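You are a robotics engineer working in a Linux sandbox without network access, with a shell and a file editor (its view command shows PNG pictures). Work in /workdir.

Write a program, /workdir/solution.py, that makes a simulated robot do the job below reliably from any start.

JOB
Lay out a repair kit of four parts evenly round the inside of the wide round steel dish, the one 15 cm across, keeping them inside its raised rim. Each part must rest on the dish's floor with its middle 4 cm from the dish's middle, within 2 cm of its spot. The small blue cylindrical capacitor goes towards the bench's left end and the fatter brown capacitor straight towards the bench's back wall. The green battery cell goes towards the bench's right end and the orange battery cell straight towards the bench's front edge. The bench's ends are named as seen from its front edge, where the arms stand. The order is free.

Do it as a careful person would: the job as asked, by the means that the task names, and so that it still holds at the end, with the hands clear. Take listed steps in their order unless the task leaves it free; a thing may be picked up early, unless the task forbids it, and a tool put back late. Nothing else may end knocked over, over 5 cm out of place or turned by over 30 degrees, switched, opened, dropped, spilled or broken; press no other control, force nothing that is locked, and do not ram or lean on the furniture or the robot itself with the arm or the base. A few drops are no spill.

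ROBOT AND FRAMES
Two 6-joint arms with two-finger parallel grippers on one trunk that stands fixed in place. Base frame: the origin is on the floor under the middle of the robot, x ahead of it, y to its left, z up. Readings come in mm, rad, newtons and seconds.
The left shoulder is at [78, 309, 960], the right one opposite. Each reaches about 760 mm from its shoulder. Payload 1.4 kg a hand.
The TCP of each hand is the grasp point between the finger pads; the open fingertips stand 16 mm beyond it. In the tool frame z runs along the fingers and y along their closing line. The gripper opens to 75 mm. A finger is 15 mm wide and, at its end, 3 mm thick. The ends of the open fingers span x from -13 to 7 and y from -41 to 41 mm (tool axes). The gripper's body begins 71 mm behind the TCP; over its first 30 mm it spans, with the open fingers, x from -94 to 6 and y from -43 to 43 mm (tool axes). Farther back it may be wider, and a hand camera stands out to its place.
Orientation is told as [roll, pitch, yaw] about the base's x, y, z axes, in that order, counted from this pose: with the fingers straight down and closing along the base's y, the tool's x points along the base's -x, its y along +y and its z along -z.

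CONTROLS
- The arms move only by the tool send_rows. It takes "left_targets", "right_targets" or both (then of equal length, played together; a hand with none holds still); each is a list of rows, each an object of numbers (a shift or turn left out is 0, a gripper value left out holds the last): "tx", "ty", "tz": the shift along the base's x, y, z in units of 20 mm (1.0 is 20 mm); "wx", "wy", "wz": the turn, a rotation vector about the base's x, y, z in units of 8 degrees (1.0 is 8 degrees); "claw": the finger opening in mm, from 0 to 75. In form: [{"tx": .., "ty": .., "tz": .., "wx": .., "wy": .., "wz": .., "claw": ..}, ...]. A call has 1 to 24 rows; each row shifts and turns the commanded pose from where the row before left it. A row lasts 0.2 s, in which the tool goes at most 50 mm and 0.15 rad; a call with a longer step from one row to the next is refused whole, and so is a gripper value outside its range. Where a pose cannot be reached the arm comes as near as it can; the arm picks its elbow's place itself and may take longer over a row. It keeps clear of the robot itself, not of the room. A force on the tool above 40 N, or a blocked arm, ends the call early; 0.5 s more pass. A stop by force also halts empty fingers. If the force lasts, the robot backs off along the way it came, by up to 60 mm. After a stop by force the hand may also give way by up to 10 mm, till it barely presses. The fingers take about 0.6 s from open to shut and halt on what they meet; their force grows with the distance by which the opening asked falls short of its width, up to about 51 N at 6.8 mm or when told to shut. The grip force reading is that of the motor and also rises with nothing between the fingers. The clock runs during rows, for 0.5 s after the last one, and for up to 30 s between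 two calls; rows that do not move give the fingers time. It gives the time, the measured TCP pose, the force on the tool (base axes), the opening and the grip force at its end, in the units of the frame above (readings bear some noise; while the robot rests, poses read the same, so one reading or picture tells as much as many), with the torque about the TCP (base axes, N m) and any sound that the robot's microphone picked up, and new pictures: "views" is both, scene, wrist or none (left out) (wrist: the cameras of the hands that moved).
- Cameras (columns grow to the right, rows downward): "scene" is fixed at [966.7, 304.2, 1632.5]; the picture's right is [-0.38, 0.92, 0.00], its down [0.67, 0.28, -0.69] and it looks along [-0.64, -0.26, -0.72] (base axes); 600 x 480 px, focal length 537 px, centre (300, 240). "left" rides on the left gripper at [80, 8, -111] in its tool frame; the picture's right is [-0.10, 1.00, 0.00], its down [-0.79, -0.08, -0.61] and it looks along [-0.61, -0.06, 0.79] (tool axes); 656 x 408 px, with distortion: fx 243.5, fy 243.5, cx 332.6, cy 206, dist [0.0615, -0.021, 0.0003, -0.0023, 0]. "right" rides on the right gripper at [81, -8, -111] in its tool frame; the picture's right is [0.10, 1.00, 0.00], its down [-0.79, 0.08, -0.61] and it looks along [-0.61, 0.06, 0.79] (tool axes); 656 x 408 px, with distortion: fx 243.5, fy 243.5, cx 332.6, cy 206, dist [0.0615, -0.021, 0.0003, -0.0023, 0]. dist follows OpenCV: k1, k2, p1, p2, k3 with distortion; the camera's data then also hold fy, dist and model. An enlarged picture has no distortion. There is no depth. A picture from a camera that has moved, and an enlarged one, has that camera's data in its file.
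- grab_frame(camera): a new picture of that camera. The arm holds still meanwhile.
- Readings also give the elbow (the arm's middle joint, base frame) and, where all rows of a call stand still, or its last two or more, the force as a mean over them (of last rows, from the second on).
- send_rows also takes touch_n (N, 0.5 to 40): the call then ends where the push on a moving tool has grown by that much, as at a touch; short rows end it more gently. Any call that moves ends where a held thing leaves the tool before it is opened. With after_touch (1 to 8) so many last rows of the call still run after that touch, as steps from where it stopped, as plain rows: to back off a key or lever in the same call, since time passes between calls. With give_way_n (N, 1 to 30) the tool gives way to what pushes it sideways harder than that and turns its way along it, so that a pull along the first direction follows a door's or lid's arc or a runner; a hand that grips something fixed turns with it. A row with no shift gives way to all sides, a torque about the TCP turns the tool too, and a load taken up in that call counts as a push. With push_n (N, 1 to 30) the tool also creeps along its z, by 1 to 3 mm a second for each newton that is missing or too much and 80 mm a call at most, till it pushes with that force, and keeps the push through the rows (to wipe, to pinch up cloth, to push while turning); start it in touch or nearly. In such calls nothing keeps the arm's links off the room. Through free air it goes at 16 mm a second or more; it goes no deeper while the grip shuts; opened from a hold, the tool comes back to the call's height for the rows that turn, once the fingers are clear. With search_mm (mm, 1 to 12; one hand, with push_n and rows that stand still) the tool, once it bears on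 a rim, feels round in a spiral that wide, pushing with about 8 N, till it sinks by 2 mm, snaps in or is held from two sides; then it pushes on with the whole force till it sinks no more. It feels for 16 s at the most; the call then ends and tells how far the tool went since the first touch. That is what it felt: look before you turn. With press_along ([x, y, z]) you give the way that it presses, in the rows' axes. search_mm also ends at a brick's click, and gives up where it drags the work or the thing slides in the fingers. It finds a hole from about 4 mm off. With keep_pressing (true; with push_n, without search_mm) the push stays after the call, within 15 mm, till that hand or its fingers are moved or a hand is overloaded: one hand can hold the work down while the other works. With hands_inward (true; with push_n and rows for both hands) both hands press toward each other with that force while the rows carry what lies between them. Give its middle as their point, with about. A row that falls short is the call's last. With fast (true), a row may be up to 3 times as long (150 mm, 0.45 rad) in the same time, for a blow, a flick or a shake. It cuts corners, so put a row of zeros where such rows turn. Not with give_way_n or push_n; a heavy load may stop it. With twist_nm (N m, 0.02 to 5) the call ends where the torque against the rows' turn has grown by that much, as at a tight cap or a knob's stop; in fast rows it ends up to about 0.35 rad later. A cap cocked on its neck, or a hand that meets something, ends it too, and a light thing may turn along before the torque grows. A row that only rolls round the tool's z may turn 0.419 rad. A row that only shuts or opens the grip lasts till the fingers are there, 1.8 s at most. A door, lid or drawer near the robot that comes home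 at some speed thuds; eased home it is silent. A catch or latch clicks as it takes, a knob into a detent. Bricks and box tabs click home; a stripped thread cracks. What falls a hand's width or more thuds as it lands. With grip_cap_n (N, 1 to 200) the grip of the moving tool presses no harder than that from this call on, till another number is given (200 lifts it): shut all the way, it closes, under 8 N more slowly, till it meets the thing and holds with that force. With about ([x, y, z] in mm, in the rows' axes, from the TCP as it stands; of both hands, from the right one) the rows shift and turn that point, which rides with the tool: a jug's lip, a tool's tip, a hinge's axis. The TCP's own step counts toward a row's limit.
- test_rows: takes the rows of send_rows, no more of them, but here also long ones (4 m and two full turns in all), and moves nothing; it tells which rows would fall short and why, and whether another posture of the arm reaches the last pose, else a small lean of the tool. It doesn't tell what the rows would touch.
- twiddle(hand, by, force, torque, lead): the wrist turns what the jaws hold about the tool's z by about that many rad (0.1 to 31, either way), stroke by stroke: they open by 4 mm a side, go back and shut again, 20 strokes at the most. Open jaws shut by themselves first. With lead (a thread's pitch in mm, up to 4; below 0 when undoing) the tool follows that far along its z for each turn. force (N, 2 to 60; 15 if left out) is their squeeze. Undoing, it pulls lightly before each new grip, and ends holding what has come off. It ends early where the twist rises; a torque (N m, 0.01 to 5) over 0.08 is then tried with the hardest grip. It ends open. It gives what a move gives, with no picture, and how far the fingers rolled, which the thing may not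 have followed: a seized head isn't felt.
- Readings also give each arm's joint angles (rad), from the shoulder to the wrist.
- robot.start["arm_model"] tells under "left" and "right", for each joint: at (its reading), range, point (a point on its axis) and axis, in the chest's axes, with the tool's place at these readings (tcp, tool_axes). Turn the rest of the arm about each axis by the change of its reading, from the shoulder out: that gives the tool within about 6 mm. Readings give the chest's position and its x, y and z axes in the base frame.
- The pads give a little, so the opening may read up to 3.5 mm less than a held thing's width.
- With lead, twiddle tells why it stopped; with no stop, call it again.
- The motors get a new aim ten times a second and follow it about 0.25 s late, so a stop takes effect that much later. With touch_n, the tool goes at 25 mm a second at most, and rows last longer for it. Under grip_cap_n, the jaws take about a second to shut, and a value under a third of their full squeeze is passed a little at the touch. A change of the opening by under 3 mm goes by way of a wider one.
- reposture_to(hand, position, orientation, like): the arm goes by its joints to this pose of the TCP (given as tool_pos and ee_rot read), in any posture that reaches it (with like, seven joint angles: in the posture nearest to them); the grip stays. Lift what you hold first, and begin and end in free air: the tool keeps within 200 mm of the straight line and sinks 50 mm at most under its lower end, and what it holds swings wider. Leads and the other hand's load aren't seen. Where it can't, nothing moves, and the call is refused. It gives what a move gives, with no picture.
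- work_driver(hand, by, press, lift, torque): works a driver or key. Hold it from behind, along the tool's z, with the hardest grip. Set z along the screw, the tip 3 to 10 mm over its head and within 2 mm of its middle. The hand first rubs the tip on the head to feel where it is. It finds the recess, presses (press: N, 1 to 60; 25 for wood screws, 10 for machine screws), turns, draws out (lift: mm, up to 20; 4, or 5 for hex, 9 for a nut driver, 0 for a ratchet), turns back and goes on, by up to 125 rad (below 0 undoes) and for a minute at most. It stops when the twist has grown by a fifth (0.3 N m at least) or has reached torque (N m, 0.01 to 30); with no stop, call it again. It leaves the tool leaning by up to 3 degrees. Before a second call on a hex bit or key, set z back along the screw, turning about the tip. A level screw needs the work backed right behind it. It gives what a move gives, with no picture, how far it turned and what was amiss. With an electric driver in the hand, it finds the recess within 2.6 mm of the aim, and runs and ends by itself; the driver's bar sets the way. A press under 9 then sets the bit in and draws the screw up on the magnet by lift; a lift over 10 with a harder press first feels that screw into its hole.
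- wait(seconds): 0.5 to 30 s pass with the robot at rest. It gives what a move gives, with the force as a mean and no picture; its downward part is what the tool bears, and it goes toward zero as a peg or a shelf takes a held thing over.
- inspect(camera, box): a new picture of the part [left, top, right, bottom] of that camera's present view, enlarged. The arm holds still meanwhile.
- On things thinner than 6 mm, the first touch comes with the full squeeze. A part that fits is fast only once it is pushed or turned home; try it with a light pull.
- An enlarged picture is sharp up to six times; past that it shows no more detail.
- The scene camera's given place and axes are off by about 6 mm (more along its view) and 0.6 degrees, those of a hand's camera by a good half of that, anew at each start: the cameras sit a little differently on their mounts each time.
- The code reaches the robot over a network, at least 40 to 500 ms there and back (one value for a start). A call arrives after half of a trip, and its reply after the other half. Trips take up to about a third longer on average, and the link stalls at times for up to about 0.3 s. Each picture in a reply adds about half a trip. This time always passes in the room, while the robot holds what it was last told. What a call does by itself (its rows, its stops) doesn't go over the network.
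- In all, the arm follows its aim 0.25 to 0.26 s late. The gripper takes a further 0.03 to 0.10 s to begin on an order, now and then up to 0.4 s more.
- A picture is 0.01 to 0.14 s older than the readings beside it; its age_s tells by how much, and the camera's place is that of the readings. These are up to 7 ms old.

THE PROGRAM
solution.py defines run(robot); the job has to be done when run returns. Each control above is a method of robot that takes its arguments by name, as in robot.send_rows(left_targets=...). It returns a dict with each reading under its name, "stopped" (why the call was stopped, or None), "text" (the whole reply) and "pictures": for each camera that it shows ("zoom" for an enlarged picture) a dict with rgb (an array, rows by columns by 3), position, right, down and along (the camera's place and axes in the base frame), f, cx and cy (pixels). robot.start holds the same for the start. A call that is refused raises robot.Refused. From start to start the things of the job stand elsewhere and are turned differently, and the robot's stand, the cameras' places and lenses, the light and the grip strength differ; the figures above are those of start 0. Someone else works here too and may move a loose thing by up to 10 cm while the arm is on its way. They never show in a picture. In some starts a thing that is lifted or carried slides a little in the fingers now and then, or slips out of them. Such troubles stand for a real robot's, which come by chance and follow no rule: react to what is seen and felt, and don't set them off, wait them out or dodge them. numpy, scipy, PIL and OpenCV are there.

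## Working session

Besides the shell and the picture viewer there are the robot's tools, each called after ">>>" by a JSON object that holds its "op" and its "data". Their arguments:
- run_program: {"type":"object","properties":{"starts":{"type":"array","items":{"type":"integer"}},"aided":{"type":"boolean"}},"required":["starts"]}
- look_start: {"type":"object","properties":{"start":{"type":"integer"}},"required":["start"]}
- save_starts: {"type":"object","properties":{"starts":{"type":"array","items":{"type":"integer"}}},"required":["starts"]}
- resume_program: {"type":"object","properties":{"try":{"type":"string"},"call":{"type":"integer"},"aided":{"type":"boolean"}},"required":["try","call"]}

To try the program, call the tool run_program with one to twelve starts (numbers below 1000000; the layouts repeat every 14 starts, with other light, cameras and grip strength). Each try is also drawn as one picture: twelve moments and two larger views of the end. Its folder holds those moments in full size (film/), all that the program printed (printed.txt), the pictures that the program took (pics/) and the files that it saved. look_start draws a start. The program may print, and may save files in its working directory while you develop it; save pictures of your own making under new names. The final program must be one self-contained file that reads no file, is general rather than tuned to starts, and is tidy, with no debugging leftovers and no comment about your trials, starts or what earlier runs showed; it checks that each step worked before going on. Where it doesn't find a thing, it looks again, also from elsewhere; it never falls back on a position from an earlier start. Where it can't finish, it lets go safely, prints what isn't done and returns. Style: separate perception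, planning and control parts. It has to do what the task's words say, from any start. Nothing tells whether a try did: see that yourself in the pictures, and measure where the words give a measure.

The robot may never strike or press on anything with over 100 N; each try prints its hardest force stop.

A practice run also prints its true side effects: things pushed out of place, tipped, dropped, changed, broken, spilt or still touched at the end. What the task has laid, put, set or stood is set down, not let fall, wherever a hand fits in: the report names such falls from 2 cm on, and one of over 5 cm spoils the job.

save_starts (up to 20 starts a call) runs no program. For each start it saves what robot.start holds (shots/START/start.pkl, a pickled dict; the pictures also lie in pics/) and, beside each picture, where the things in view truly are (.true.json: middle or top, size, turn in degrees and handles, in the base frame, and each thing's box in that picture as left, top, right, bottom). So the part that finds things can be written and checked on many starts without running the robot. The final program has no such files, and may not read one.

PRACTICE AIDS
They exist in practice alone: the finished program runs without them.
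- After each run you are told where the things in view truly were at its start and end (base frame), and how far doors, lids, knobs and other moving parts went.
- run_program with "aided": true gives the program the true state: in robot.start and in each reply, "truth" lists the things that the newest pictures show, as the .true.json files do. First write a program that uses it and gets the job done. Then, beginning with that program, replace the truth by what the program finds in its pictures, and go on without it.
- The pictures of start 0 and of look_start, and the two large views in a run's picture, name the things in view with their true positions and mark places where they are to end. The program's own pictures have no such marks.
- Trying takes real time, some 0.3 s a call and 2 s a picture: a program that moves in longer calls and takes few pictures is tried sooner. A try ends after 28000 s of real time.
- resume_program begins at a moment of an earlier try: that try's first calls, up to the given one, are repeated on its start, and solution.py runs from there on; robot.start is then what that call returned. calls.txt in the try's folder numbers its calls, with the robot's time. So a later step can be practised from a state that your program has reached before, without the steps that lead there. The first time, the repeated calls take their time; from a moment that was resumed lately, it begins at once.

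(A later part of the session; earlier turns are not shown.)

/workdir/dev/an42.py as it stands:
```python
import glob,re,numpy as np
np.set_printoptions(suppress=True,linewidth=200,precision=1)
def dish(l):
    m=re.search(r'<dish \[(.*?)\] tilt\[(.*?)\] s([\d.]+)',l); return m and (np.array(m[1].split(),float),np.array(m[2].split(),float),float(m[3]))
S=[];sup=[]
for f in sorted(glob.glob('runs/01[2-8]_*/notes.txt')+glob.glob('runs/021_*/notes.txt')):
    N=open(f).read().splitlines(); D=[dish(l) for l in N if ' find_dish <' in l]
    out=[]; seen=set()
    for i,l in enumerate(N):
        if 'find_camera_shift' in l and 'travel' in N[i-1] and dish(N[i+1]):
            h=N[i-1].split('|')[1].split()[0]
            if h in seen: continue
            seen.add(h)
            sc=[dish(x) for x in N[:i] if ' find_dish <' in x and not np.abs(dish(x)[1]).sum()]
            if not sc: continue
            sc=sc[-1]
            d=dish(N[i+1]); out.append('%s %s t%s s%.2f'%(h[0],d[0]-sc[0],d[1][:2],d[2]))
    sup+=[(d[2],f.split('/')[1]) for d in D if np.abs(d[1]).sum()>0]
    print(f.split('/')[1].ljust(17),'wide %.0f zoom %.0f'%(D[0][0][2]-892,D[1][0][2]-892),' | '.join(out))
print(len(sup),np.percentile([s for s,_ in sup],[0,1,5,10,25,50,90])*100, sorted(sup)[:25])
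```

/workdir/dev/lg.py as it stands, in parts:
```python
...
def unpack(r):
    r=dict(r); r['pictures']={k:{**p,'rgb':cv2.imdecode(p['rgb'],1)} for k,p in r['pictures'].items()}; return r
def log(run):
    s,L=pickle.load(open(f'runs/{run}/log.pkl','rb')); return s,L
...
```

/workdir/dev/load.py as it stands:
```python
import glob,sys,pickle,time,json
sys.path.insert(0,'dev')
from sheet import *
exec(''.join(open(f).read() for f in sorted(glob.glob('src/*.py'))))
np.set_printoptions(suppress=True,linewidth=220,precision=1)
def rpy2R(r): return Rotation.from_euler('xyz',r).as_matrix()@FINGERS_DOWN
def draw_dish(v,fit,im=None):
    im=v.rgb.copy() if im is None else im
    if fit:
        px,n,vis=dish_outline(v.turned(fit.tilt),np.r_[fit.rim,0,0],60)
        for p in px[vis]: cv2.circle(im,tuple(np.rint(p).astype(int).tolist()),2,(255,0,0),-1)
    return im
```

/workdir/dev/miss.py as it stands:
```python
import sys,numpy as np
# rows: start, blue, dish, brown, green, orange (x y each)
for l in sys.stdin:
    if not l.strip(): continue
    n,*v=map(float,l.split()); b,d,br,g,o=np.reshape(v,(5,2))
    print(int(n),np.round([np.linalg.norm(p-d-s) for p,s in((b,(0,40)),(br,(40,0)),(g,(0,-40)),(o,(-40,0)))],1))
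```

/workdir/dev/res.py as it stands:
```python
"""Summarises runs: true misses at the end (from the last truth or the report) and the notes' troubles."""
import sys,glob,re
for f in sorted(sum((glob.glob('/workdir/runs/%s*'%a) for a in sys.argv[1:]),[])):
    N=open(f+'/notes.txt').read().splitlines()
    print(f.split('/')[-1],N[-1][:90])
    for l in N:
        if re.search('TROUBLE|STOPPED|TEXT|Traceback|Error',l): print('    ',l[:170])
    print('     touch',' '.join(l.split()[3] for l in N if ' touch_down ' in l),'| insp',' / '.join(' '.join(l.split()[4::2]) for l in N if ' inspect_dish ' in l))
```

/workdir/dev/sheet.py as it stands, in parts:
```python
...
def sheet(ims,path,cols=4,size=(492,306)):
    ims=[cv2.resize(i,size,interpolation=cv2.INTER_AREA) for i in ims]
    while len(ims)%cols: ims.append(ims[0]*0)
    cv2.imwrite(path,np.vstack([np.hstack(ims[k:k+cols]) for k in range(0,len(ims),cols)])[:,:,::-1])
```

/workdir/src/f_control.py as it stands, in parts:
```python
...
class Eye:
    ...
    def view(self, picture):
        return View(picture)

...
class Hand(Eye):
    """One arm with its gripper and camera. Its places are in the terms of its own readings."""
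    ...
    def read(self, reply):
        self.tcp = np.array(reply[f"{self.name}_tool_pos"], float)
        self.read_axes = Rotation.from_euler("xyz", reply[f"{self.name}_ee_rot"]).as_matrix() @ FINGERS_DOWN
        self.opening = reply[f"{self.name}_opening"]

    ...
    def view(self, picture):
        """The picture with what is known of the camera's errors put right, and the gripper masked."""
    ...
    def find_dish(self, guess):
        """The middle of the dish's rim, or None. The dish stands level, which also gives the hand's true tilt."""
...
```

>>> {"op": "run_program", "data": {"starts": [830408,854754,829400,932174,348752,339124,939626,873315,341918,172990,819778,557022]}}

```text
start 830408: the program ran to its end; ended at 571 s after 301 calls; force stops 0; side effects: none; picture: runs/023_start830408/film.png
truly, at the start (base frame, mm): capacitor middle [466.0, 269.0, 856.0], turned -90.0 degrees; steel parts dish middle [508.0, 83.0, 871.0], turned -90.0 degrees; capacitor middle [591.0, 317.0, 858.0], turned -90.0 degrees; battery cell middle [455.0, -265.0, 857.0], turned -90.0 degrees; battery cell middle [583.0, -256.0, 857.0], turned -90.0 degrees; windowed chip middle [653.0, 528.0, 859.0], turned -92.0 degrees; spare memory chip middle [652.0, 585.0, 858.0], turned -95.0 degrees; blue wiping cloth middle [473.0, 828.0, 851.0]
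truly, at the end (base frame, mm): capacitor middle [510.0, 124.0, 870.0], turned 177.0 degrees; steel parts dish middle [508.0, 83.0, 871.0], turned -90.0 degrees; capacitor middle [552.0, 82.0, 872.0], turned 99.0 degrees; battery cell middle [504.0, 46.0, 871.0], turned 156.0 degrees; battery cell middle [467.0, 72.0, 871.0], turned -101.0 degrees; red test probe middle [634.0, -316.0, 856.0], turned -90.0 degrees
truly, parts that move: colour trimmer turns from 0 (shut) to 240 (open) degrees: 40 at the start, 40 to 40 on the way, 40 at the end; test key slides from 0 (shut) to 2 (open) mm: -0 at the start, -0 to -0 on the way, -0 at the end; tester socket lever turns from 0 (shut) to 85 (open) degrees: 0 at the start, 0 to 0 on the way, 0 at the end
All four parts lie on their spots.
calls 301 time 568.2 cpu 147

start 854754: the program ran to its end; ended at 650 s after 425 calls; force stops 0; side effects: none; picture: runs/023_start854754/film.png
truly, at the start (base frame, mm): capacitor middle [466.0, 269.0, 856.0], turned -90.0 degrees; steel parts dish middle [508.0, 83.0, 871.0], turned -90.0 degrees; capacitor middle [591.0, 317.0, 858.0], turned -90.0 degrees; battery cell middle [455.0, -265.0, 857.0], turned -90.0 degrees; battery cell middle [583.0, -256.0, 857.0], turned -90.0 degrees; windowed chip middle [653.0, 528.0, 859.0], turned -92.0 degrees; spare memory chip middle [652.0, 585.0, 858.0], turned -95.0 degrees
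truly, at the end (base frame, mm): capacitor middle [504.0, 122.0, 870.0], turned 179.0 degrees; steel parts dish middle [508.0, 83.0, 871.0], turned -90.0 degrees; capacitor middle [545.0, 84.0, 872.0], turned 99.0 degrees; battery cell middle [510.0, 42.0, 871.0], turned 162.0 degrees; battery cell middle [469.0, 87.0, 871.0], turned -100.0 degrees
truly, parts that move: colour trimmer turns from 0 (shut) to 240 (open) degrees: 40 at the start, 40 to 40 on the way, 40 at the end; test key slides from 0 (shut) to 2 (open) mm: -0 at the start, -0 to -0 on the way, -0 at the end; tester socket lever turns from 0 (shut) to 85 (open) degrees: 0 at the start, 0 to 0 on the way, 0 at the end
Setback: the fingers came to rest 11 mm off the height of the green cell.
All four parts lie on their spots.
calls 425 time 649.1 cpu 204

start 829400: the program ran to its end; ended at 513 s after 288 calls; force stops 0; side effects: none; picture: runs/023_start829400/film.png
truly, at the start (base frame, mm): capacitor middle [466.0, 269.0, 856.0], turned -90.0 degrees; steel parts dish middle [508.0, 83.0, 871.0], turned -90.0 degrees; capacitor middle [591.0, 317.0, 858.0], turned -90.0 degrees; battery cell middle [455.0, -265.0, 857.0], turned -90.0 degrees; battery cell middle [583.0, -256.0, 857.0], turned -90.0 degrees; windowed chip middle [653.0, 528.0, 859.0], turned -92.0 degrees; spare memory chip middle [652.0, 585.0, 858.0], turned -95.0 degrees
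truly, at the end (base frame, mm): capacitor middle [506.0, 120.0, 870.0], turned -180.0 degrees; steel parts dish middle [508.0, 83.0, 871.0], turned -90.0 degrees; capacitor middle [548.0, 83.0, 872.0], turned 99.0 degrees; battery cell middle [506.0, 46.0, 871.0], turned -176.0 degrees; battery cell middle [469.0, 77.0, 871.0], turned -115.0 degrees; red test probe middle [634.0, -316.0, 856.0], turned -90.0 degrees
truly, parts that move: colour trimmer turns from 0 (shut) to 240 (open) degrees: 40 at the start, 40 to 40 on the way, 40 at the end; test key slides from 0 (shut) to 2 (open) mm: -0 at the start, -0 to -0 on the way, -0 at the end; tester socket lever turns from 0 (shut) to 85 (open) degrees: 0 at the start, 0 to 0 on the way, 0 at the end
All four parts lie on their spots.
calls 288 time 510.5 cpu 144

start 932174: the program ran to its end; ended at 557 s after 309 calls; force stops 0; side effects: none; picture: runs/023_start932174/film.png
truly, at the start (base frame, mm): capacitor middle [466.0, 269.0, 856.0], turned -90.0 degrees; steel parts dish middle [508.0, 83.0, 871.0], turned -90.0 degrees; capacitor middle [591.0, 317.0, 858.0], turned -90.0 degrees; battery cell middle [455.0, -265.0, 857.0], turned -90.0 degrees; battery cell middle [583.0, -256.0, 857.0], turned -90.0 degrees; windowed chip middle [653.0, 528.0, 859.0], turned -92.0 degrees; spare memory chip middle [652.0, 585.0, 858.0], turned -95.0 degrees
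truly, at the end (base frame, mm): capacitor middle [505.0, 123.0, 870.0], turned 179.0 degrees; steel parts dish middle [508.0, 83.0, 871.0], turned -90.0 degrees; capacitor middle [548.0, 81.0, 872.0], turned 104.0 degrees; battery cell middle [498.0, 44.0, 871.0], turned -177.0 degrees; battery cell middle [469.0, 76.0, 871.0], turned -115.0 degrees
truly, parts that move: colour trimmer turns from 0 (shut) to 240 (open) degrees: 40 at the start, 40 to 40 on the way, 40 at the end; test key slides from 0 (shut) to 2 (open) mm: -0 at the start, -0 to -0 on the way, -0 at the end; tester socket lever turns from 0 (shut) to 85 (open) degrees: 0 at the start, 0 to 0 on the way, 0 at the end
All four parts lie on their spots.
calls 309 time 554.6 cpu 159

start 348752: the program ran to its end; ended at 526 s after 311 calls; force stops 0; side effects: none; picture: runs/023_start348752/film.png
truly, at the start (base frame, mm): capacitor middle [466.0, 269.0, 856.0], turned -90.0 degrees; steel parts dish middle [508.0, 83.0, 871.0], turned -90.0 degrees; capacitor middle [591.0, 317.0, 858.0], turned -90.0 degrees; battery cell middle [455.0, -265.0, 857.0], turned -90.0 degrees; battery cell middle [583.0, -256.0, 857.0], turned -90.0 degrees; windowed chip middle [653.0, 528.0, 859.0], turned -92.0 degrees
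truly, at the end (base frame, mm): capacitor middle [506.0, 122.0, 870.0], turned 178.0 degrees; steel parts dish middle [508.0, 83.0, 871.0], turned -90.0 degrees; capacitor middle [546.0, 84.0, 872.0], turned 90.0 degrees; battery cell middle [513.0, 48.0, 871.0], turned -176.0 degrees; battery cell middle [471.0, 83.0, 871.0], turned -80.0 degrees; red test probe middle [634.0, -316.0, 856.0], turned -90.0 degrees
truly, parts that move: colour trimmer turns from 0 (shut) to 240 (open) degrees: 40 at the start, 40 to 40 on the way, 40 at the end; test key slides from 0 (shut) to 2 (open) mm: -0 at the start, -0 to -0 on the way, -0 at the end; tester socket lever turns from 0 (shut) to 85 (open) degrees: 0 at the start, 0 to 0 on the way, 0 at the end
All four parts lie on their spots.
calls 311 time 524.0 cpu 150

start 339124: the program ran to its end; ended at 515 s after 315 calls; force stops 0; side effects: none; picture: runs/023_start339124/film.png
truly, at the start (base frame, mm): capacitor middle [531.0, 266.0, 856.0], turned -90.0 degrees; steel parts dish middle [509.0, 93.0, 871.0], turned -90.0 degrees; capacitor middle [591.0, 318.0, 858.0], turned -90.0 degrees; battery cell middle [428.0, -263.0, 857.0], turned -90.0 degrees; battery cell middle [603.0, -262.0, 857.0], turned -90.0 degrees; blue wiping cloth middle [474.0, 828.0, 851.0]; windowed chip middle [653.0, 528.0, 859.0], turned -92.0 degrees
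truly, at the end (base frame, mm): capacitor middle [511.0, 134.0, 870.0], turned 10.0 degrees; steel parts dish middle [509.0, 93.0, 871.0], turned -90.0 degrees; capacitor middle [546.0, 94.0, 872.0], turned 109.0 degrees; battery cell middle [508.0, 57.0, 871.0], turned -162.0 degrees; battery cell middle [469.0, 90.0, 871.0], turned -111.0 degrees
truly, parts that move: colour trimmer turns from 0 (shut) to 240 (open) degrees: 40 at the start, 40 to 40 on the way, 40 at the end; test key slides from 0 (shut) to 2 (open) mm: -0 at the start, -0 to -0 on the way, -0 at the end; tester socket lever turns from 0 (shut) to 85 (open) degrees: 0 at the start, 0 to 0 on the way, 0 at the end
All four parts lie on their spots.
calls 315 time 513.3 cpu 138

start 939626: the program ran to its end; ended at 508 s after 305 calls; force stops 0; side effects: none; picture: runs/023_start939626/film.png
truly, at the start (base frame, mm): capacitor middle [531.0, 266.0, 856.0], turned -90.0 degrees; steel parts dish middle [509.0, 93.0, 871.0], turned -90.0 degrees; capacitor middle [591.0, 318.0, 858.0], turned -90.0 degrees; battery cell middle [428.0, -263.0, 857.0], turned -90.0 degrees; battery cell middle [603.0, -262.0, 857.0], turned -90.0 degrees; blue wiping cloth middle [474.0, 828.0, 851.0]; windowed chip middle [653.0, 528.0, 859.0], turned -92.0 degrees
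truly, at the end (base frame, mm): capacitor middle [513.0, 132.0, 870.0], turned 0.0 degrees; steel parts dish middle [509.0, 93.0, 871.0], turned -90.0 degrees; capacitor middle [548.0, 92.0, 872.0], turned 107.0 degrees; battery cell middle [515.0, 59.0, 871.0], turned -151.0 degrees; battery cell middle [473.0, 94.0, 871.0], turned -111.0 degrees
truly, parts that move: colour trimmer turns from 0 (shut) to 240 (open) degrees: 40 at the start, 40 to 40 on the way, 40 at the end; test key slides from 0 (shut) to 2 (open) mm: -0 at the start, -0 to -0 on the way, -0 at the end; tester socket lever turns from 0 (shut) to 85 (open) degrees: 0 at the start, 0 to 0 on the way, 0 at the end
All four parts lie on their spots.
calls 305 time 506.4 cpu 151

start 873315: the program ran to its end; ended at 485 s after 291 calls; force stops 0; side effects: none; picture: runs/023_start873315/film.png
truly, at the start (base frame, mm): capacitor middle [555.0, 286.0, 856.0], turned -90.0 degrees; steel parts dish middle [555.0, 69.0, 871.0], turned -90.0 degrees; capacitor middle [615.0, 393.0, 858.0], turned -90.0 degrees; battery cell middle [554.0, -290.0, 857.0], turned -90.0 degrees; battery cell middle [581.0, -276.0, 857.0], turned -90.0 degrees; blue wiping cloth middle [524.0, 778.0, 851.0]
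truly, at the end (base frame, mm): capacitor middle [556.0, 109.0, 870.0], turned -1.0 degrees; steel parts dish middle [555.0, 69.0, 871.0], turned -90.0 degrees; capacitor middle [592.0, 68.0, 872.0], turned 108.0 degrees; battery cell middle [562.0, 33.0, 871.0], turned 164.0 degrees; battery cell middle [520.0, 68.0, 871.0], turned -139.0 degrees
truly, parts that move: test key slides from 0 (shut) to 2 (open) mm: -0 at the start, -0 to -0 on the way, -0 at the end; tester socket lever turns from 0 (shut) to 85 (open) degrees: 0 at the start, 0 to 0 on the way, 0 at the end; colour trimmer turns from 0 (shut) to 240 (open) degrees: 40 at the start, 40 to 40 on the way, 40 at the end; eraser timer dial turns from 0 (shut) to 270 (open) degrees: 0 at the start, 0 to 0 on the way, 0 at the end
All four parts lie on their spots.
calls 291 time 483.0 cpu 147

start 341918: the program ran to its end; ended at 457 s after 295 calls; force stops 0; side effects: none; picture: runs/023_start341918/film.png
truly, at the start (base frame, mm): capacitor middle [484.0, 230.0, 856.0], turned -90.0 degrees; steel parts dish middle [564.0, 29.0, 871.0], turned -90.0 degrees; capacitor middle [557.0, 205.0, 858.0], turned -90.0 degrees; battery cell middle [391.0, -283.0, 857.0], turned -90.0 degrees; battery cell middle [476.0, -265.0, 857.0], turned -90.0 degrees; blue wiping cloth middle [473.0, 778.0, 851.0]; windowed chip middle [653.0, 478.0, 859.0], turned -92.0 degrees; spare memory chip middle [652.0, 535.0, 858.0], turned -95.0 degrees; chip tray middle [672.0, 500.0, 854.0], turned -90.0 degrees; tester socket lever middle [685.0, 390.0, 901.0], turned to 0.0 degrees (shut 0.0, open 85.0)
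truly, at the end (base frame, mm): capacitor middle [561.0, 68.0, 870.0], turned -169.0 degrees; steel parts dish middle [564.0, 29.0, 871.0], turned -90.0 degrees; capacitor middle [609.0, 25.0, 872.0], turned -62.0 degrees; battery cell middle [563.0, -4.0, 871.0], turned -160.0 degrees; battery cell middle [525.0, 27.0, 871.0], turned -131.0 degrees; red test probe middle [634.0, -366.0, 856.0], turned -90.0 degrees
truly, parts that move: tester socket lever turns from 0 (shut) to 85 (open) degrees: 0 at the start, 0 to 0 on the way, 0 at the end; colour trimmer turns from 0 (shut) to 240 (open) degrees: 40 at the start, 40 to 40 on the way, 40 at the end; test key slides from 0 (shut) to 2 (open) mm: -0 at the start, -0 to -0 on the way, -0 at the end
All four parts lie on their spots.
calls 295 time 455.8 cpu 135

start 172990: the program ran to its end; ended at 429 s after 277 calls; force stops 0; side effects: none; picture: runs/023_start172990/film.png
truly, at the start (base frame, mm): capacitor middle [465.0, 205.0, 856.0], turned -90.0 degrees; steel parts dish middle [434.0, -14.0, 871.0], turned -90.0 degrees; capacitor middle [603.0, 193.0, 858.0], turned -90.0 degrees; battery cell middle [423.0, -374.0, 857.0], turned -90.0 degrees; battery cell middle [592.0, -359.0, 857.0], turned -90.0 degrees
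truly, at the end (base frame, mm): capacitor middle [429.0, 27.0, 870.0], turned -178.0 degrees; steel parts dish middle [434.0, -14.0, 871.0], turned -90.0 degrees; capacitor middle [471.0, -14.0, 872.0], turned -89.0 degrees; battery cell middle [431.0, -55.0, 871.0], turned -180.0 degrees; battery cell middle [391.0, -13.0, 871.0], turned 100.0 degrees; red test probe middle [634.0, -416.0, 856.0], turned -90.0 degrees
truly, parts that move: colour trimmer turns from 0 (shut) to 240 (open) degrees: 40 at the start, 40 to 40 on the way, 40 at the end; test key slides from 0 (shut) to 2 (open) mm: -0 at the start, -0 to -0 on the way, -0 at the end; tester socket lever turns from 0 (shut) to 85 (open) degrees: 0 at the start, 0 to 0 on the way, 0 at the end; top tool cabinet drawer slides from 0 (shut) to 335 (open) mm: 0 at the start, 0 to 0 on the way, 0 at the end
All four parts lie on their spots.
calls 277 time 427.1 cpu 140

start 819778: the program ran to its end; ended at 451 s after 285 calls; force stops 0; side effects: none; picture: runs/023_start819778/film.png
truly, at the start (base frame, mm): capacitor middle [431.0, 293.0, 856.0], turned -90.0 degrees; steel parts dish middle [494.0, 18.0, 871.0], turned -90.0 degrees; capacitor middle [492.0, 316.0, 858.0], turned -90.0 degrees; battery cell middle [499.0, -278.0, 857.0], turned -90.0 degrees; battery cell middle [602.0, -263.0, 857.0], turned -90.0 degrees; blue wiping cloth middle [474.0, 778.0, 851.0]; windowed chip middle [653.0, 478.0, 859.0], turned -92.0 degrees; spare memory chip middle [652.0, 535.0, 858.0], turned -95.0 degrees; chip tray middle [672.0, 500.0, 854.0], turned -90.0 degrees; tester socket lever middle [685.0, 389.0, 901.0], turned to 0.0 degrees (shut 0.0, open 85.0)
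truly, at the end (base frame, mm): capacitor middle [490.0, 59.0, 870.0], turned 177.0 degrees; steel parts dish middle [494.0, 18.0, 871.0], turned -90.0 degrees; capacitor middle [536.0, 10.0, 872.0], turned -71.0 degrees; battery cell middle [495.0, -22.0, 871.0], turned -179.0 degrees; battery cell middle [452.0, 20.0, 871.0], turned 100.0 degrees; red test probe middle [634.0, -366.0, 856.0], turned -90.0 degrees
truly, parts that move: tester socket lever turns from 0 (shut) to 85 (open) degrees: 0 at the start, 0 to 0 on the way, 0 at the end; colour trimmer turns from 0 (shut) to 240 (open) degrees: 40 at the start, 40 to 40 on the way, 40 at the end; test key slides from 0 (shut) to 2 (open) mm: -0 at the start, -0 to -0 on the way, -0 at the end
All four parts lie on their spots.
calls 285 time 449.7 cpu 136

start 557022: the program ran to its end; ended at 430 s after 274 calls; force stops 0; side effects: none; picture: runs/023_start557022/film.png
truly, at the start (base frame, mm): capacitor middle [508.0, 259.0, 856.0], turned -90.0 degrees; steel parts dish middle [477.0, 76.0, 871.0], turned -90.0 degrees; capacitor middle [549.0, 244.0, 858.0], turned -90.0 degrees; battery cell middle [407.0, -265.0, 857.0], turned -90.0 degrees; battery cell middle [570.0, -247.0, 857.0], turned -90.0 degrees; windowed chip middle [653.0, 528.0, 859.0], turned -92.0 degrees; spare memory chip middle [652.0, 585.0, 858.0], turned -95.0 degrees; blue wiping cloth middle [474.0, 828.0, 851.0]
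truly, at the end (base frame, mm): capacitor middle [474.0, 117.0, 870.0], turned 13.0 degrees; steel parts dish middle [477.0, 76.0, 871.0], turned -90.0 degrees; capacitor middle [516.0, 75.0, 872.0], turned -79.0 degrees; battery cell middle [478.0, 36.0, 871.0], turned 170.0 degrees; battery cell middle [436.0, 76.0, 871.0], turned -101.0 degrees
truly, parts that move: colour trimmer turns from 0 (shut) to 240 (open) degrees: 40 at the start, 40 to 40 on the way, 40 at the end; test key slides from 0 (shut) to 2 (open) mm: -0 at the start, -0 to -0 on the way, -0 at the end; tester socket lever turns from 0 (shut) to 85 (open) degrees: 0 at the start, 0 to 0 on the way, 0 at the end; top tool cabinet drawer slides from 0 (shut) to 335 (open) mm: 0 at the start, 0 to 0 on the way, 0 at the end
All four parts lie on their spots.
calls 274 time 428.4 cpu 135
```

```bash
cd /workdir && python dev/miss.py <<'E'
830408 510 124 508 83 552 82 504 46 467 72
854754 504 122 508 83 545 84 510 42 469 87
829400 506 120 508 83 548 83 506 46 469 77
932174 505 123 508 83 548 81 498 44 469 76
348752 506 122 508 83 546 84 513 48 471 83
339124 511 134 509 93 546 94 508 57 469 90
939626 513 132 509 93 548 92 515 59 473 94
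873315 556 109 555 69 592 68 562 33 520 68
341918 561 68 564 29 609 25 563 -4 525 27
172990 429 27 434 -14 471 -14 431 -55 391 -13
819778 490 59 494 18 536 10 495 -22 452 20
557022 474 117 477 76 516 75 478 36 436 76
E
python dev/res.py 023; grep -B16 -A3 TROUBLE runs/023_start854754/notes.txt | cut -c1-150; sed -i "s#'runs/01\[2-8\]_\*/notes.txt')+glob.glob('runs/021_\*/notes.txt')#'runs/023_*/notes.txt')#" dev/an42.py; python dev/an42.py
```

```text
830408 [ 2.2  4.1  5.  11. ]
854754 [4.1 3.2 2.2 4.1]
829400 [3.6 0.  3.6 6.1]
932174 [ 3.   2.  10.   7.1]
348752 [2.2 2.2 7.1 3. ]
339124 [2.2 3.2 4.1 3. ]
939626 [4.1 1.4 8.5 4.1]
873315 [1.  3.2 8.1 5.1]
341918 [3.2 6.4 7.1 2.2]
172990 [5.1 3.  3.2 3.2]
819778 [4.1 8.2 1.  2.8]
557022 [3.2 1.4 1.  1. ]
023_start172990 277 t427 survey  blu 2 bro 4 gre 2 ora 2
     touch -6.00 -0.74 3.35 -0.38 -1.27 -1.74 -0.53 -0.00 | insp 1 247 321 401 / 2 3 320 401 / 3 4 2 401 / 3 3 2 2 / 2 4 2 2
023_start339124 315 t513 survey  blu 1 bro 2 gre 5 ora 3
     touch 3.21 0.81 -1.69 -2.94 1.91 -0.51 -1.93 0.78 6.11 1.49 -0.18 | insp 1 232 325 382 / 1 2 325 382 / 1 1 5 382 / 2 1 5 3 / 1 2 5 3
023_start341918 295 t456 survey  blu 1 bro 3 gre 8 ora 1
     touch -1.96 -0.55 5.15 1.40 -0.35 -1.71 -1.03 1.13 -0.14 | insp 3 186 323 299 / 2 4 323 299 / 2 3 7 298 / 2 3 7 3 / 1 3 8 1
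023_start348752 311 t524 survey  blu 2 bro 2 gre 9 ora 4
     touch -3.35 -0.57 2.44 -0.48 1.07 4.98 7.45 -0.01 1.87 2.02 | insp 2 242 312 356 / 2 3 312 356 / 3 3 7 357 / 2 2 9 5 / 2 2 9 4
023_start557022 274 t428 survey  blu 4 bro 0 gre 2 ora 1
     touch -3.25 -1.58 0.66 -2.18 -1.58 2.10 2.31 -1.58 | insp 4 176 310 349 / 4 0 310 349 / 5 2 2 349 / 5 3 2 1 / 4 0 2 1
023_start819778 285 t450 survey  blu 2 bro 5 gre 3 ora 2
     touch -2.81 0.66 -4.93 0.89 -0.40 -2.62 1.47 2.18 -1.42 | insp 2 304 259 318 / 1 5 256 318 / 1 5 2 318 / 1 5 2 2 / 2 5 3 2
023_start829400 288 t510 survey  blu 5 bro 5 gre 3 ora 6
     touch -0.79 2.90 0.08 0.77 -3.76 0.69 3.37 6.05 -0.47 | insp 5 240 314 357 / 4 4 313 357 / 5 3 6 357 / 4 3 4 4 / 5 5 3 6
023_start830408 301 t568 survey  blu 4 bro 7 gre 4 ora 11
     touch -4.86 -0.00 -0.02 -0.12 -4.92 0.41 0.40 5.67 -2.31 | insp 4 240 310 356 / 7 9 310 356 / 7 7 7 356 / 9 9 5 8 / 4 7 4 11
023_start854754 425 t649 survey  blu 2 bro 2 gre 4 ora 4
     158 t255 TROUBLE the fingers came to rest 11 mm off the height of the green cell
     touch -2.15 2.43 -2.26 -0.56 10.74 -10.22 3.54 -2.20 -1.36 -0.80 -6.87 1.03 3.02 | insp 1 236 312 359 / 1 3 312 358 / 2 2 313 14 / 2 2 313 4 / 1 2 1 7 / 2 2 4 4
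023_start873315 291 t483 survey  blu 3 bro 3 gre 9 ora 6
     touch 1.07 1.61 0.39 2.26 -3.69 1.25 4.84 1.85 -0.16 | insp 3 328 321 353 / 2 2 321 353 / 2 4 9 353 / 2 3 7 6 / 3 3 9 6
023_start932174 309 t555 survey  blu 1 bro 5 gre 2 ora 8
     touch -5.21 -0.40 1.19 -0.37 -6.97 0.77 0.44 7.01 0.16 0.98 | insp 1 241 313 359 / 1 5 313 358 / 2 6 3 359 / 1 7 4 5 / 1 5 2 8
023_start939626 305 t506 survey  blu 2 bro 5 gre 11 ora 5
     touch 4.76 0.65 -3.57 2.13 1.66 -3.58 0.30 1.67 4.47 -0.46 | insp 1 233 325 379 / 2 4 325 379 / 1 3 9 379 / 1 4 9 5 / 2 5 11 5
130 t196 recognise_part <ora [ 591.3 -253.3  837.4] ax[0.0, -1.0, -0.0] m1.78 1> 
130 t196 survey  blu 1 bro 3 gre 312 ora 359
131 t211 travel  | right [449.   24.1 954.5] [-140.   -0.   19.] o60.1
132 t211 find_camera_shift [-0.6 -4.2  6. ] 0.95 
135 t215 find_dish <dish [515.3 101.6 896.5] tilt[-6.2  3.  -0. ] s0.88> 
136 t225 travel  | right [ 463.6 -266.4  943.7] [-90.  -3.  31.] o30.8
140 t226 recognise_part  
141 t226 recognise_part <gre [ 453.2 -276.3  861.6] ax[-0.08, -1.0, -0.0] m1.73 1> 
142 t234 travel  | right [ 452.1 -295.6  923.4] [-95.  -4.  31.] o30.8
146 t236 recognise_part <gre [ 453.4 -275.   854.6] ax[-0.09, -1.0, -0.0] m1.64 1> 
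146 t236 approach <side 1 lean 32 True <pose [ 452.9 -276.8  858.3] [-95.  -3.  32.] o31 c0.1>> 
147 t240 lower  | right [ 456.  -280.4  886.3] [-95.  -2.  32.] o30.8
148 t240 recognise_part <gre [ 453.5 -252.3  847.6] ax[-0.08, -1.0, -0.0] m1.57 1> 
149 t244 lower  | right [ 453.7 -262.6  879.7] [-95.  -3.  32.] o30.8
150 t244 recognise_part <gre [ 452.9 -244.9  847.6] ax[-0.08, -1.0, -0.0] m1.53 1> 
158 t255 touch_down 10.74 15.90 | right [ 454.1 -256.4  869. ] [-95.  -2.  33.] o30.7
158 t255 TROUBLE the fingers came to rest 11 mm off the height of the green cell
158 t255 rise  | left [ 223.3  437.5 1021.2] [-140.    0.   10.] o59.8
160 t257 lift_off  | right [ 453.5 -254.8  884. ] [-95.  -3.  33.] o31.1
161 t259 rise  | right [ 458.5 -254.8  932. ] [-95.  -4.  33.] o31.1
023_start172990   wide -0 zoom -1 l [-5.8 -9.6  7.4] t[2.5 0.1] s0.88 | r [-2.1 -5.3  0.1] t[ 2.3 -2.3] s0.86
023_start339124   wide 5 zoom 1 l [ 2.2 12.2 -6.2] t[ 1.6 -6.2] s0.87 | r [-1.6 12.5  2.8] t[-4.2 -0.2] s0.79
023_start341918   wide -15 zoom -20 l [ 5.2  7.  20.6] t[3.  1.3] s0.84 | r [ 2.8 21.9 23.4] t[-2.1  0.7] s0.88
023_start348752   wide 1 zoom -4 l [ 2.7 -6.   7.7] t[ 3.1 -0.5] s0.78 | r [ 5.2 13.6 17.5] t[-6.1  2.7] s0.79
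023_start557022   wide -0 zoom -5 l [2.2 5.4 6.8] t[-0.8 -0.8] s0.83 | r [-0.5 10.3 11.9] t[-2.1 -0.1] s0.85
023_start819778   wide 6 zoom 2 l [ 6.2 -5.8  1.9] t[-1.2  1.5] s0.78 | r [ 4.7 -0.9 -1. ] t[ 0.  -1.8] s0.85
023_start829400   wide 4 zoom -2 l [ 9.  -6.6  2.9] t[ 3.8 -0.2] s0.83 | r [10.1 14.7 20.3] t[-5.7  2.2] s0.79
023_start830408   wide -7 zoom -12 l [ 3.3 -5.3 16.2] t[1.5 0.8] s0.89 | r [ 8.  17.9 30.8] t[-5.9  2.2] s0.87
023_start854754   wide -15 zoom -20 l [-7.6 -5.3 21.9] t[3.6 0.6] s0.85 | r [-1.2 18.5 24.2] t[-6.2  3. ] s0.88
023_start873315   wide 2 zoom -1 l [ 4.8 -5.7  5.6] t[0.1 2.6] s0.89 | r [7.7 7.6 2.4] t[ 0.9 -0.3] s0.88
023_start932174   wide 1 zoom -3 l [1.3 1.3 8.1] t[2.1 0.9] s0.83 | r [ 6.  23.9 20.7] t[-5.7  2.6] s0.74
023_start939626   wide 0 zoom -5 l [13.5  0.1 -1.4] t[ 2.5 -6.5] s0.76 | r [ 8.7  0.6 11.5] t[-3.5  0.1] s0.86
143 [43.  68.4 76.  78.  81.5 86.  92. ] [(0.43, '023_start854754'), (0.68, '023_start854754'), (0.69, '023_start939626'), (0.73, '023_start939626'), (0.74, '023_start932174'), (0.74, '023_start939626'), (0.75, '023_start172990'), (0.76, '023_start348752'), (0.76, '023_start939626'), (0.77, '023_start557022'), (0.77, '023_start819778'), (0.77, '023_start829400'), (0.77, '023_start830408'), (0.77, '023_start939626'), (0.78, '023_start341918'), (0.78, '023_start348752'), (0.78, '023_start819778'), (0.78, '023_start830408'), (0.78, '023_start939626'), (0.79, '023_start339124'), (0.79, '023_start348752'), (0.79, '023_start557022'), (0.79, '023_start829400'), (0.79, '023_start830408'), (0.79, '023_start854754')]
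```

```bash
cd /workdir && for r in 854754 939626 932174; do echo == $r; grep -E -B2 -A3 "s0\.(4|5|6|7[0-4])[0-9]?>" runs/023_start$r/notes.txt | cut -c1-130; done
```

```text
== 854754
169 t281 travel  | right [441.3  39.  959. ] [-174.   -1.   21.] o60.0
170 t281 find_camera_shift [ 0.2 -4.2 -2.4] 1.00 
173 t284 find_dish <dish [527.6 111.1 883.2] tilt[ 0.4  8.4 -0. ] s0.43> 
173 t284 find_dish <dish [531.1 110.4 897.7] tilt[ 4.1  0.5 -0. ] s0.68> 
175 t301 travel  | right [ 587.4 -250.6  944. ] [-90.  16.  37.] o30.7
179 t302 recognise_part <ora [ 587.8 -241.4  858.2] ax[-0.06, -1.0, -0.0] m1.74 1> 
179 t302 calibrate_twist  | right [ 587.7 -250.6  944.4] [-89.  17.  37.] o30.7
== 939626
10 t29 find_camera_shift [ 0.  -0.2 -1.8] 1.00 
13 t33 find_dish <dish [510.2 101.7 885.3] tilt[ 2.5 -6.5 -0. ] s0.76> 
13 t33 find_dish <dish [510.6 101.4 879. ] tilt[ 3.1 -4.9 -0. ] s0.69> 
14 t47 travel  | left [513.6 306.1 923.6] [90. -6. 26.] o29.1
18 t49 recognise_part <blu [533.1 273.7 849.6] ax[0.08, -1.0, -0.0] m1.81 1> 
18 t49 calibrate_twist  | left [513.4 306.1 923.3] [87. -6. 26.] o29.1
--
37 t77 rise  | left [519.9 277.6 921.5] [92. -5. 27.] o11.7
38 t82 travel  | left [505.3 143.9 930. ] [179.   0.  26.] o11.7
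41 t84 find_dish <dish [510.7  97.2 883. ] tilt[ 0.8  0.8 -0. ] s0.74> 
41 t84 find_dish <dish [510.7  97.1 882.8] tilt[ 0.8  0.9 -0. ] s0.77> 
41 t84 find_dish <dish [510.8  95.6 882.4] tilt[ 0.2  1.4 -0. ] s0.73> 
42 t96 lower  | left [503.6 137.8 900.6] [-180.   -0.   26.] o11.6
52 t107 touch_down 0.65 8.00 | left [504.1 137.4 874. ] [-180.    0.   27.] o11.5
55 t110 release  | left [504.5 135.7 874.4] [-180.    0.   27.] o22.5
== 932174
134 t254 travel  | right [460.8  35.2 989.6] [-140.    0.   26.] o59.7
135 t254 find_camera_shift [-0.4  1.   2.6] 1.00 
138 t258 find_dish <dish [512.4 100.5 909.6] tilt[-5.7  2.6 -0. ] s0.74> 
138 t258 find_dish <dish [512.5 100.6 909.8] tilt[-5.6  2.5 -0. ] s0.79> 
139 t273 travel  | right [ 464.5 -269.   952.5] [-89.  -3.  31.] o30.7
143 t275 recognise_part  
```

```bash
cd /workdir && cat > dev/an46.py <<'E'
exec(open('dev/lg.py').read().split("if __name__")[0])
s,L=log('023_start854754'); s=unpack(s)
class R: start=s
h=Hand(R,'right'); h.read(L[171][2]); h.camera_shift=np.array([.2,-4.2,-2.4]); v=h.view(unpack(L[172][2])['pictures']['right']); ims=[]
g=np.array([516.5,83,872.])
for guess,spread,ts in ((g,(45,45,56),8.1),(g,(130,130,32),4.1),(g,(45,45,56),12.1),(np.array([515,101,897.]),(15,15,15),8.1),(np.array([515,101,897.]),(15,15,15),12.1),(g,(25,25,32),8.1)):
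    f=find_dish(v,guess,spread,np.radians(ts)); print(f.rim,np.degrees(f.tilt),f.support); ims.append(draw_dish(v,f))
sheet([i[0:260,130:530] for i in ims],'dev/a.png',cols=3,size=(656,426))
E
python dev/an46.py; sed -n '/^169 /,/^215 /p' runs/023_start854754/notes.txt | cut -c1-140
```

```text
[511.7 100.1 906.7] [-6.1  2.9 -0. ] 0.7764227642276422
[531.1 110.4 897.6] [ 4.1  0.6 -0. ] 0.6653543307086615
[528.8 113.3 883.2] [ 2.   8.4 -0. ] 0.41106719367588934
[511.9 100.7 906.2] [-5.3  3.5 -0. ] 0.7389558232931727
[511.3 100.4 907.3] [-5.3  3.2 -0. ] 0.7269076305220884
[527.6 108.3 889.3] [ 1.7  6.6 -0. ] 0.5238095238095238
169 t281 travel  | right [441.3  39.  959. ] [-174.   -1.   21.] o60.0
170 t281 find_camera_shift [ 0.2 -4.2 -2.4] 1.00 
173 t284 find_dish <dish [527.6 111.1 883.2] tilt[ 0.4  8.4 -0. ] s0.43> 
173 t284 find_dish <dish [531.1 110.4 897.7] tilt[ 4.1  0.5 -0. ] s0.68> 
175 t301 travel  | right [ 587.4 -250.6  944. ] [-90.  16.  37.] o30.7
179 t302 recognise_part <ora [ 587.8 -241.4  858.2] ax[-0.06, -1.0, -0.0] m1.74 1> 
179 t302 calibrate_twist  | right [ 587.7 -250.6  944.4] [-89.  17.  37.] o30.7
180 t302 recognise_part <ora [ 588.9 -240.8  858.2] ax[-0.02, -1.0, -0.0] m1.72 1> 
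181 t310 travel  | right [ 573.8 -281.6  949.3] [-91.  13.  37.] o30.7
185 t311 recognise_part <ora [ 590.4 -258.4  872.6] ax[-0.03, -1.0, -0.0] m1.71 1> 
185 t311 approach <side 1 lean 37 True <pose [ 587.3 -272.5  885.9] [-92.  12.  37.] o31 c2.0>> 
186 t316 lower  | right [ 583.1 -277.2  912.4] [-92.  12.  37.] o30.7
187 t316 recognise_part <ora [ 587.4 -263.   874.3] ax[-0.03, -1.0, -0.0] m1.70 1> 
201 t332 touch_down -10.22 8.20 | right [ 588.6 -274.5  875.7] [-92.  13.  37.] o30.7
202 t332 recognise_part <ora [ 584.9 -232.3  862.4] ax[0.03, 1.0, 0.0] m1.51 0> 
205 t338 lift_off  | right [ 581.  -274.   888.5] [-92.  11.  37.] o30.7
206 t340 lower  | right [ 580.  -243.1  889.2] [-92.  12.  37.] o30.7
207 t340 recognise_part <ora [ 585.3 -248.   862.4] ax[-0.04, -1.0, -0.0] m1.62 1> 
217 t352 touch_down 3.54 8.40 | right [ 586.1 -243.2  877.6] [-92.  13.  37.] o30.7
218 t352 recognise_part <ora [ 584.  -254.1  864.2] ax[-0.03, -1.0, -0.0] m1.57 1> 
219 t357 grip  | right [ 586.3 -243.1  876.3] [-93.  14.  37.] o14.0
222 t361 lift_off  | right [ 578.2 -243.   889.6] [-92.  12.  37.] o13.6
223 t362 rise  | right [ 570.9 -242.7  937. ] [-92.  12.  37.] o13.6
224 t367 travel  | right [476.8  99.9 946.9] [-70.  20.  37.] o13.6
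227 t369 find_dish <dish [501.2 100.3 912.4] tilt[-8.5  2.8 -0. ] s0.86> 
228 t373 travel  | right [459.6  98.8 930.9] [-90.   3.  36.] o13.6
231 t375 find_dish <dish [503.2  95.8 912.5] tilt[-1.7 -0.2 -0. ] s0.95> 
232 t378 lower  | right [462.2  92.3 928.5] [-100.    1.   37.] o13.6
249 t395 touch_down -2.20 7.70 | right [468.9  95.4 901.3] [-100.    3.   40.] o13.6
252 t399 release  | right [470.9  94.4 901.5] [-101.    3.   40.] o24.1
254 t402 lift_off  | right [467.9  92.5 921. ] [-101.    2.   38.] o24.1
255 t403 rise  | right [467.9  92.9 942.6] [-101.    2.   38.] o24.1
256 t406 travel  | right [450.9  44.8 982.1] [-138.   -0.   19.] o59.8
259 t407 find_dish <dish [508.9  97.9 910.4] tilt[ 0.7  0.  -0. ] s0.82> 
263 t411 recognise_part <blu [517.  137.6 888.7] ax[-1.0, -0.02, -0.0] m1.69 1> 
264 t411 recognise_part <bro [548.7  90.5 890.2] ax[-0.1, 0.99, 0.0] m1.41 1> 
265 t411 recognise_part <ora [475.7  89.2 889.5] ax[-0.37, -0.93, -0.0] m1.58 0> 
265 t411 inspect_dish  blu 2 bro 2 gre 313 ora 14
265 t411 rise  | left [ 223.3  437.5 1021.2] [-140.    0.   10.] o59.8
265 t411 rise  | right [450.9  44.7 982.4] [-138.   -1.   20.] o59.8
266 t421 travel  | right [ 220.8 -436.8 1019.4] [140.   0.  10.] o59.8
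267 t421 find_dish <dish [516.2  77.1 877.1] tilt[ 0. -0. -0.] s0.92> 
268 t421 find_dish <dish [516.5  83.  872.3] tilt[ 0. -0. -0.] s0.82> 
269 t421 recognise_part <gre [ 462.4 -261.1  837.4] ax[-0.01, -1.0, -0.0] m1.85 1> 
269 t421 survey  blu 2 bro 2 gre 313 ora 14
271 t436 travel  | left [478.6  88.  957.4] [69. -4. 25.] o31.3
274 t438 find_dish <dish [507.1  78.3 896. ] tilt[-1.   1.2 -0. ] s0.88> 
278 t442 recognise_part <ora [473.6  67.7 875.1] ax[-0.32, -0.95, -0.0] m1.69 1> 
278 t442 approach <side -1 lean 26 True <pose [473.8  68.4 885.5] [71.  0. 26.] o31 c0.1>> 
279 t446 lower  | left [472.6  66.3 911.8] [71. -0. 27.] o31.3
280 t446 recognise_part <ora [473.5  68.9 875.1] ax[-0.32, -0.95, -0.0] m1.74 1> 
289 t458 touch_down -1.36 8.20 | left [474.   68.7 884.1] [71. -0. 27.] o31.2
290 t458 recognise_part <ora [473.8  67.8 873.7] ax[-0.31, -0.95, -0.0] m1.71 1> 
291 t463 grip  | left [474.1  68.3 884.2] [71. -0. 27.] o13.3
293 t465 lift_off  | left [475.3  68.5 902.5] [71.  0. 27.] o13.3
294 t467 rise  | left [475.8  68.9 936.5] [71.  0. 27.] o13.3
295 t468 travel  | left [469.2  80.4 920.7] [79.  1. 26.] o13.3
298 t470 find_dish <dish [508.4  80.5 896.7] tilt[ 0.3  0.  -0. ] s0.91> 
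299 t473 lower  | left [467.4  88.8 909.2] [80.  1. 26.] o13.3
310 t484 touch_down -0.80 8.00 | left [468.   86.9 885.3] [81. -1. 26.] o13.3
313 t488 release  | left [468.4  87.6 885.5] [81. -1. 26.] o24.4
314 t489 lift_off  | left [470.3  86.2 905.6] [81. -1. 26.] o24.4
315 t491 rise  | left [469.7  86.5 942.4] [80. -1. 26.] o24.4
316 t494 travel  | left [482.   91.2 994. ] [154.   0.  21.] o59.6
319 t496 find_dish <dish [508.3  77.9 898.1] tilt[-0.  -0.1 -0. ] s0.81> 
323 t499 recognise_part <blu [512.9 116.8 876.3] ax[-1.0, -0.02, -0.0] m1.81 1> 
324 t499 recognise_part <bro [548.   70.  877.8] ax[-0.16, 0.99, 0.0] m1.38 1> 
325 t499 recognise_part <ora [470.4  85.5 877.2] ax[-0.15, -0.99, -0.0] m1.81 1> 
325 t499 inspect_dish  blu 2 bro 2 gre 313 ora 4
325 t499 rise  | left [481.9  90.9 993.8] [154.   0.  21.] o59.6
325 t499 rise  | right [ 220.8 -436.8 1019.4] [140.   0.  10.] o59.8
326 t509 travel  | left [ 223.9  434.9 1014.2] [-140.   -0.   10.] o59.6
327 t509 find_dish <dish [516.1  76.7 877.3] tilt[ 0. -0. -0.] s0.92> 
328 t509 find_dish <dish [516.7  83.  872.3] tilt[ 0. -0. -0.] s0.84> 
329 t509 recognise_part <gre [ 462.4 -260.5  837.4] ax[-0.01, -1.0, -0.0] m1.83 1> 
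329 t509 survey  blu 2 bro 2 gre 312 ora 4
331 t521 travel  | right [ 454.8 -272.6  941.8] [-91.  -2.  31.] o31.0
335 t523 recognise_part  
336 t523 recognise_part <gre [ 454.1 -274.   864.1] ax[-0.04, -1.0, -0.0] m1.74 1> 
337 t530 travel  | right [ 455.7 -295.9  940.1] [-92.  -3.  31.] o31.0
341 t532 recognise_part <gre [ 454.4 -283.2  864.1] ax[-0.06, -1.0, -0.0] m1.73 1> 
341 t532 approach <side 1 lean 32 True <pose [ 454.3 -293.8  874.8] [-93.  -3.  32.] o31 c0.1>> 
342 t536 lower  | right [ 458.1 -294.7  902.5] [-93.  -3.  32.] o31.0
343 t536 recognise_part <gre [ 454.5 -281.9  864.1] ax[-0.05, -1.0, -0.0] m1.66 1> 
355 t550 touch_down -6.87 7.70 | right [ 455.  -292.8  868. ] [-94.  -2.  32.] o30.7
356 t550 recognise_part <gre [ 454.7 -266.7  857.1] ax[-0.03, -1.0, -0.0] m1.42 0> 
358 t555 lift_off  | right [ 455.7 -291.8  886.1] [-94.  -3.  32.] o30.9
359 t556 lower  | right [ 457.  -278.   885.9] [-92.  -3.  32.] o30.9
360 t556 recognise_part <gre [ 452.6 -261.6  857.1] ax[-0.04, -1.0, -0.0] m1.56 1> 
368 t567 touch_down 1.03 8.20 | right [ 454.3 -277.2  868.8] [-92.  -2.  32.] o30.7
369 t567 recognise_part <gre [ 454.2 -263.4  858. ] ax[-0.03, -1.0, -0.0] m1.35 1> 
370 t571 grip  | right [ 456.8 -277.7  868.4] [-92.  -1.  32.] o13.1
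372 t574 lift_off  | right [ 457.2 -277.5  888.3] [-92.  -3.  32.] o13.1
373 t575 rise  | right [ 460.  -277.5  942.4] [-92.  -3.  32.] o13.1
375 t582 travel  | right [494.9  55.5 952.2] [170.  -8.  32.] o13.1
378 t584 find_dish <dish [507.2  99.7 908.6] tilt[-1.8  0.1 -0. ] s0.83> 
379 t587 lower  | right [493.9  56.9 926.2] [160.  -8.  33.] o13.1
387 t595 touch_down 3.02 8.10 | right [497.2  61.8 901.7] [160.  -8.  34.] o13.1
390 t599 release  | right [497.8  62.  902.1] [160.  -8.  34.] o24.1
391 t600 lift_off  | right [496.8  59.7 920.5] [160.  -8.  33.] o24.1
393 t603 rise  | right [493.7  54.  960.9] [160.  -8.  33.] o24.1
394 t606 travel  | right [445.6  44.6 991.7] [-139.    0.   19.] o60.2
399 t610 find_dish <dish [508.   98.1 911. ] tilt[ 1.7 -0.2 -0. ] s0.86> 
403 t613 recognise_part <blu [515.  137.9 889.3] ax[-1.0, 0.04, 0.0] m1.74 1> 
404 t613 recognise_part <bro [547.6  89.8 890.8] ax[-0.1, 0.99, 0.0] m1.27 1> 
405 t613 recognise_part <bro [547.8  90.2 890.8] ax[-0.08, 1.0, 0.0] m1.42 1> 
406 t613 recognise_part <gre [512.   56.4 890.8] ax[-0.95, 0.3, 0.0] m1.77 1> 
407 t613 recognise_part <ora [470.9 108.2 890.1] ax[-0.21, -0.98, -0.0] m1.68 1> 
407 t613 inspect_dish  blu 1 bro 2 gre 1 ora 7
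407 t613 rise  | left [ 223.9  434.9 1014.2] [-140.   -0.   10.] o59.6
407 t613 rise  | right [444.1  43.3 990.3] [-139.   -1.   20.] o60.2
408 t626 travel  | right [ 220.9 -436.9 1023.6] [141.   0.  10.] o60.2
409 t626 find_dish <dish [516.   76.  877.7] tilt[ 0. -0. -0.] s0.91> 
410 t626 find_dish <dish [516.7  83.  872.3] tilt[ 0. -0. -0.] s0.84> 
410 t626 survey  blu 1 bro 2 gre 1 ora 7
411 t632 travel  | left [480.6  91.1 993.2] [154.   0.  21.] o59.6
414 t634 find_dish <dish [510.6  78.9 897.1] tilt[ 0.7 -1.2 -0. ] s0.81> 
418 t637 recognise_part <blu [517.6 117.4 875.3] ax[-1.0, 0.03, -0.0] m1.83 1> 
419 t637 recognise_part <bro [552.5  70.5 876.8] ax[-0.16, 0.99, 0.0] m1.33 1> 
420 t637 recognise_part <bro [552.4  70.5 876.8] ax[-0.16, 0.99, 0.0] m1.42 1> 
421 t637 recognise_part <gre [518.4  36.9 876.9] ax[-0.96, 0.29, 0.0] m1.69 1> 
422 t637 recognise_part <ora [473.2  86.3 876.2] ax[-0.16, -0.99, -0.0] m1.81 1> 
422 t637 inspect_dish  blu 2 bro 2 gre 4 ora 4
423 t649 travel  | left [ 223.5  436.1 1015.2] [-140.   -0.   10.] o59.6
424 t649 find_dish <dish [516.   76.1 877.7] tilt[ 0. -0. -0.] s0.91> 
425 t649 find_dish <dish [516.7  83.  872.3] tilt[ 0. -0. -0.] s0.84> 
425 t649 survey  blu 2 bro 2 gre 4 ora 4
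```

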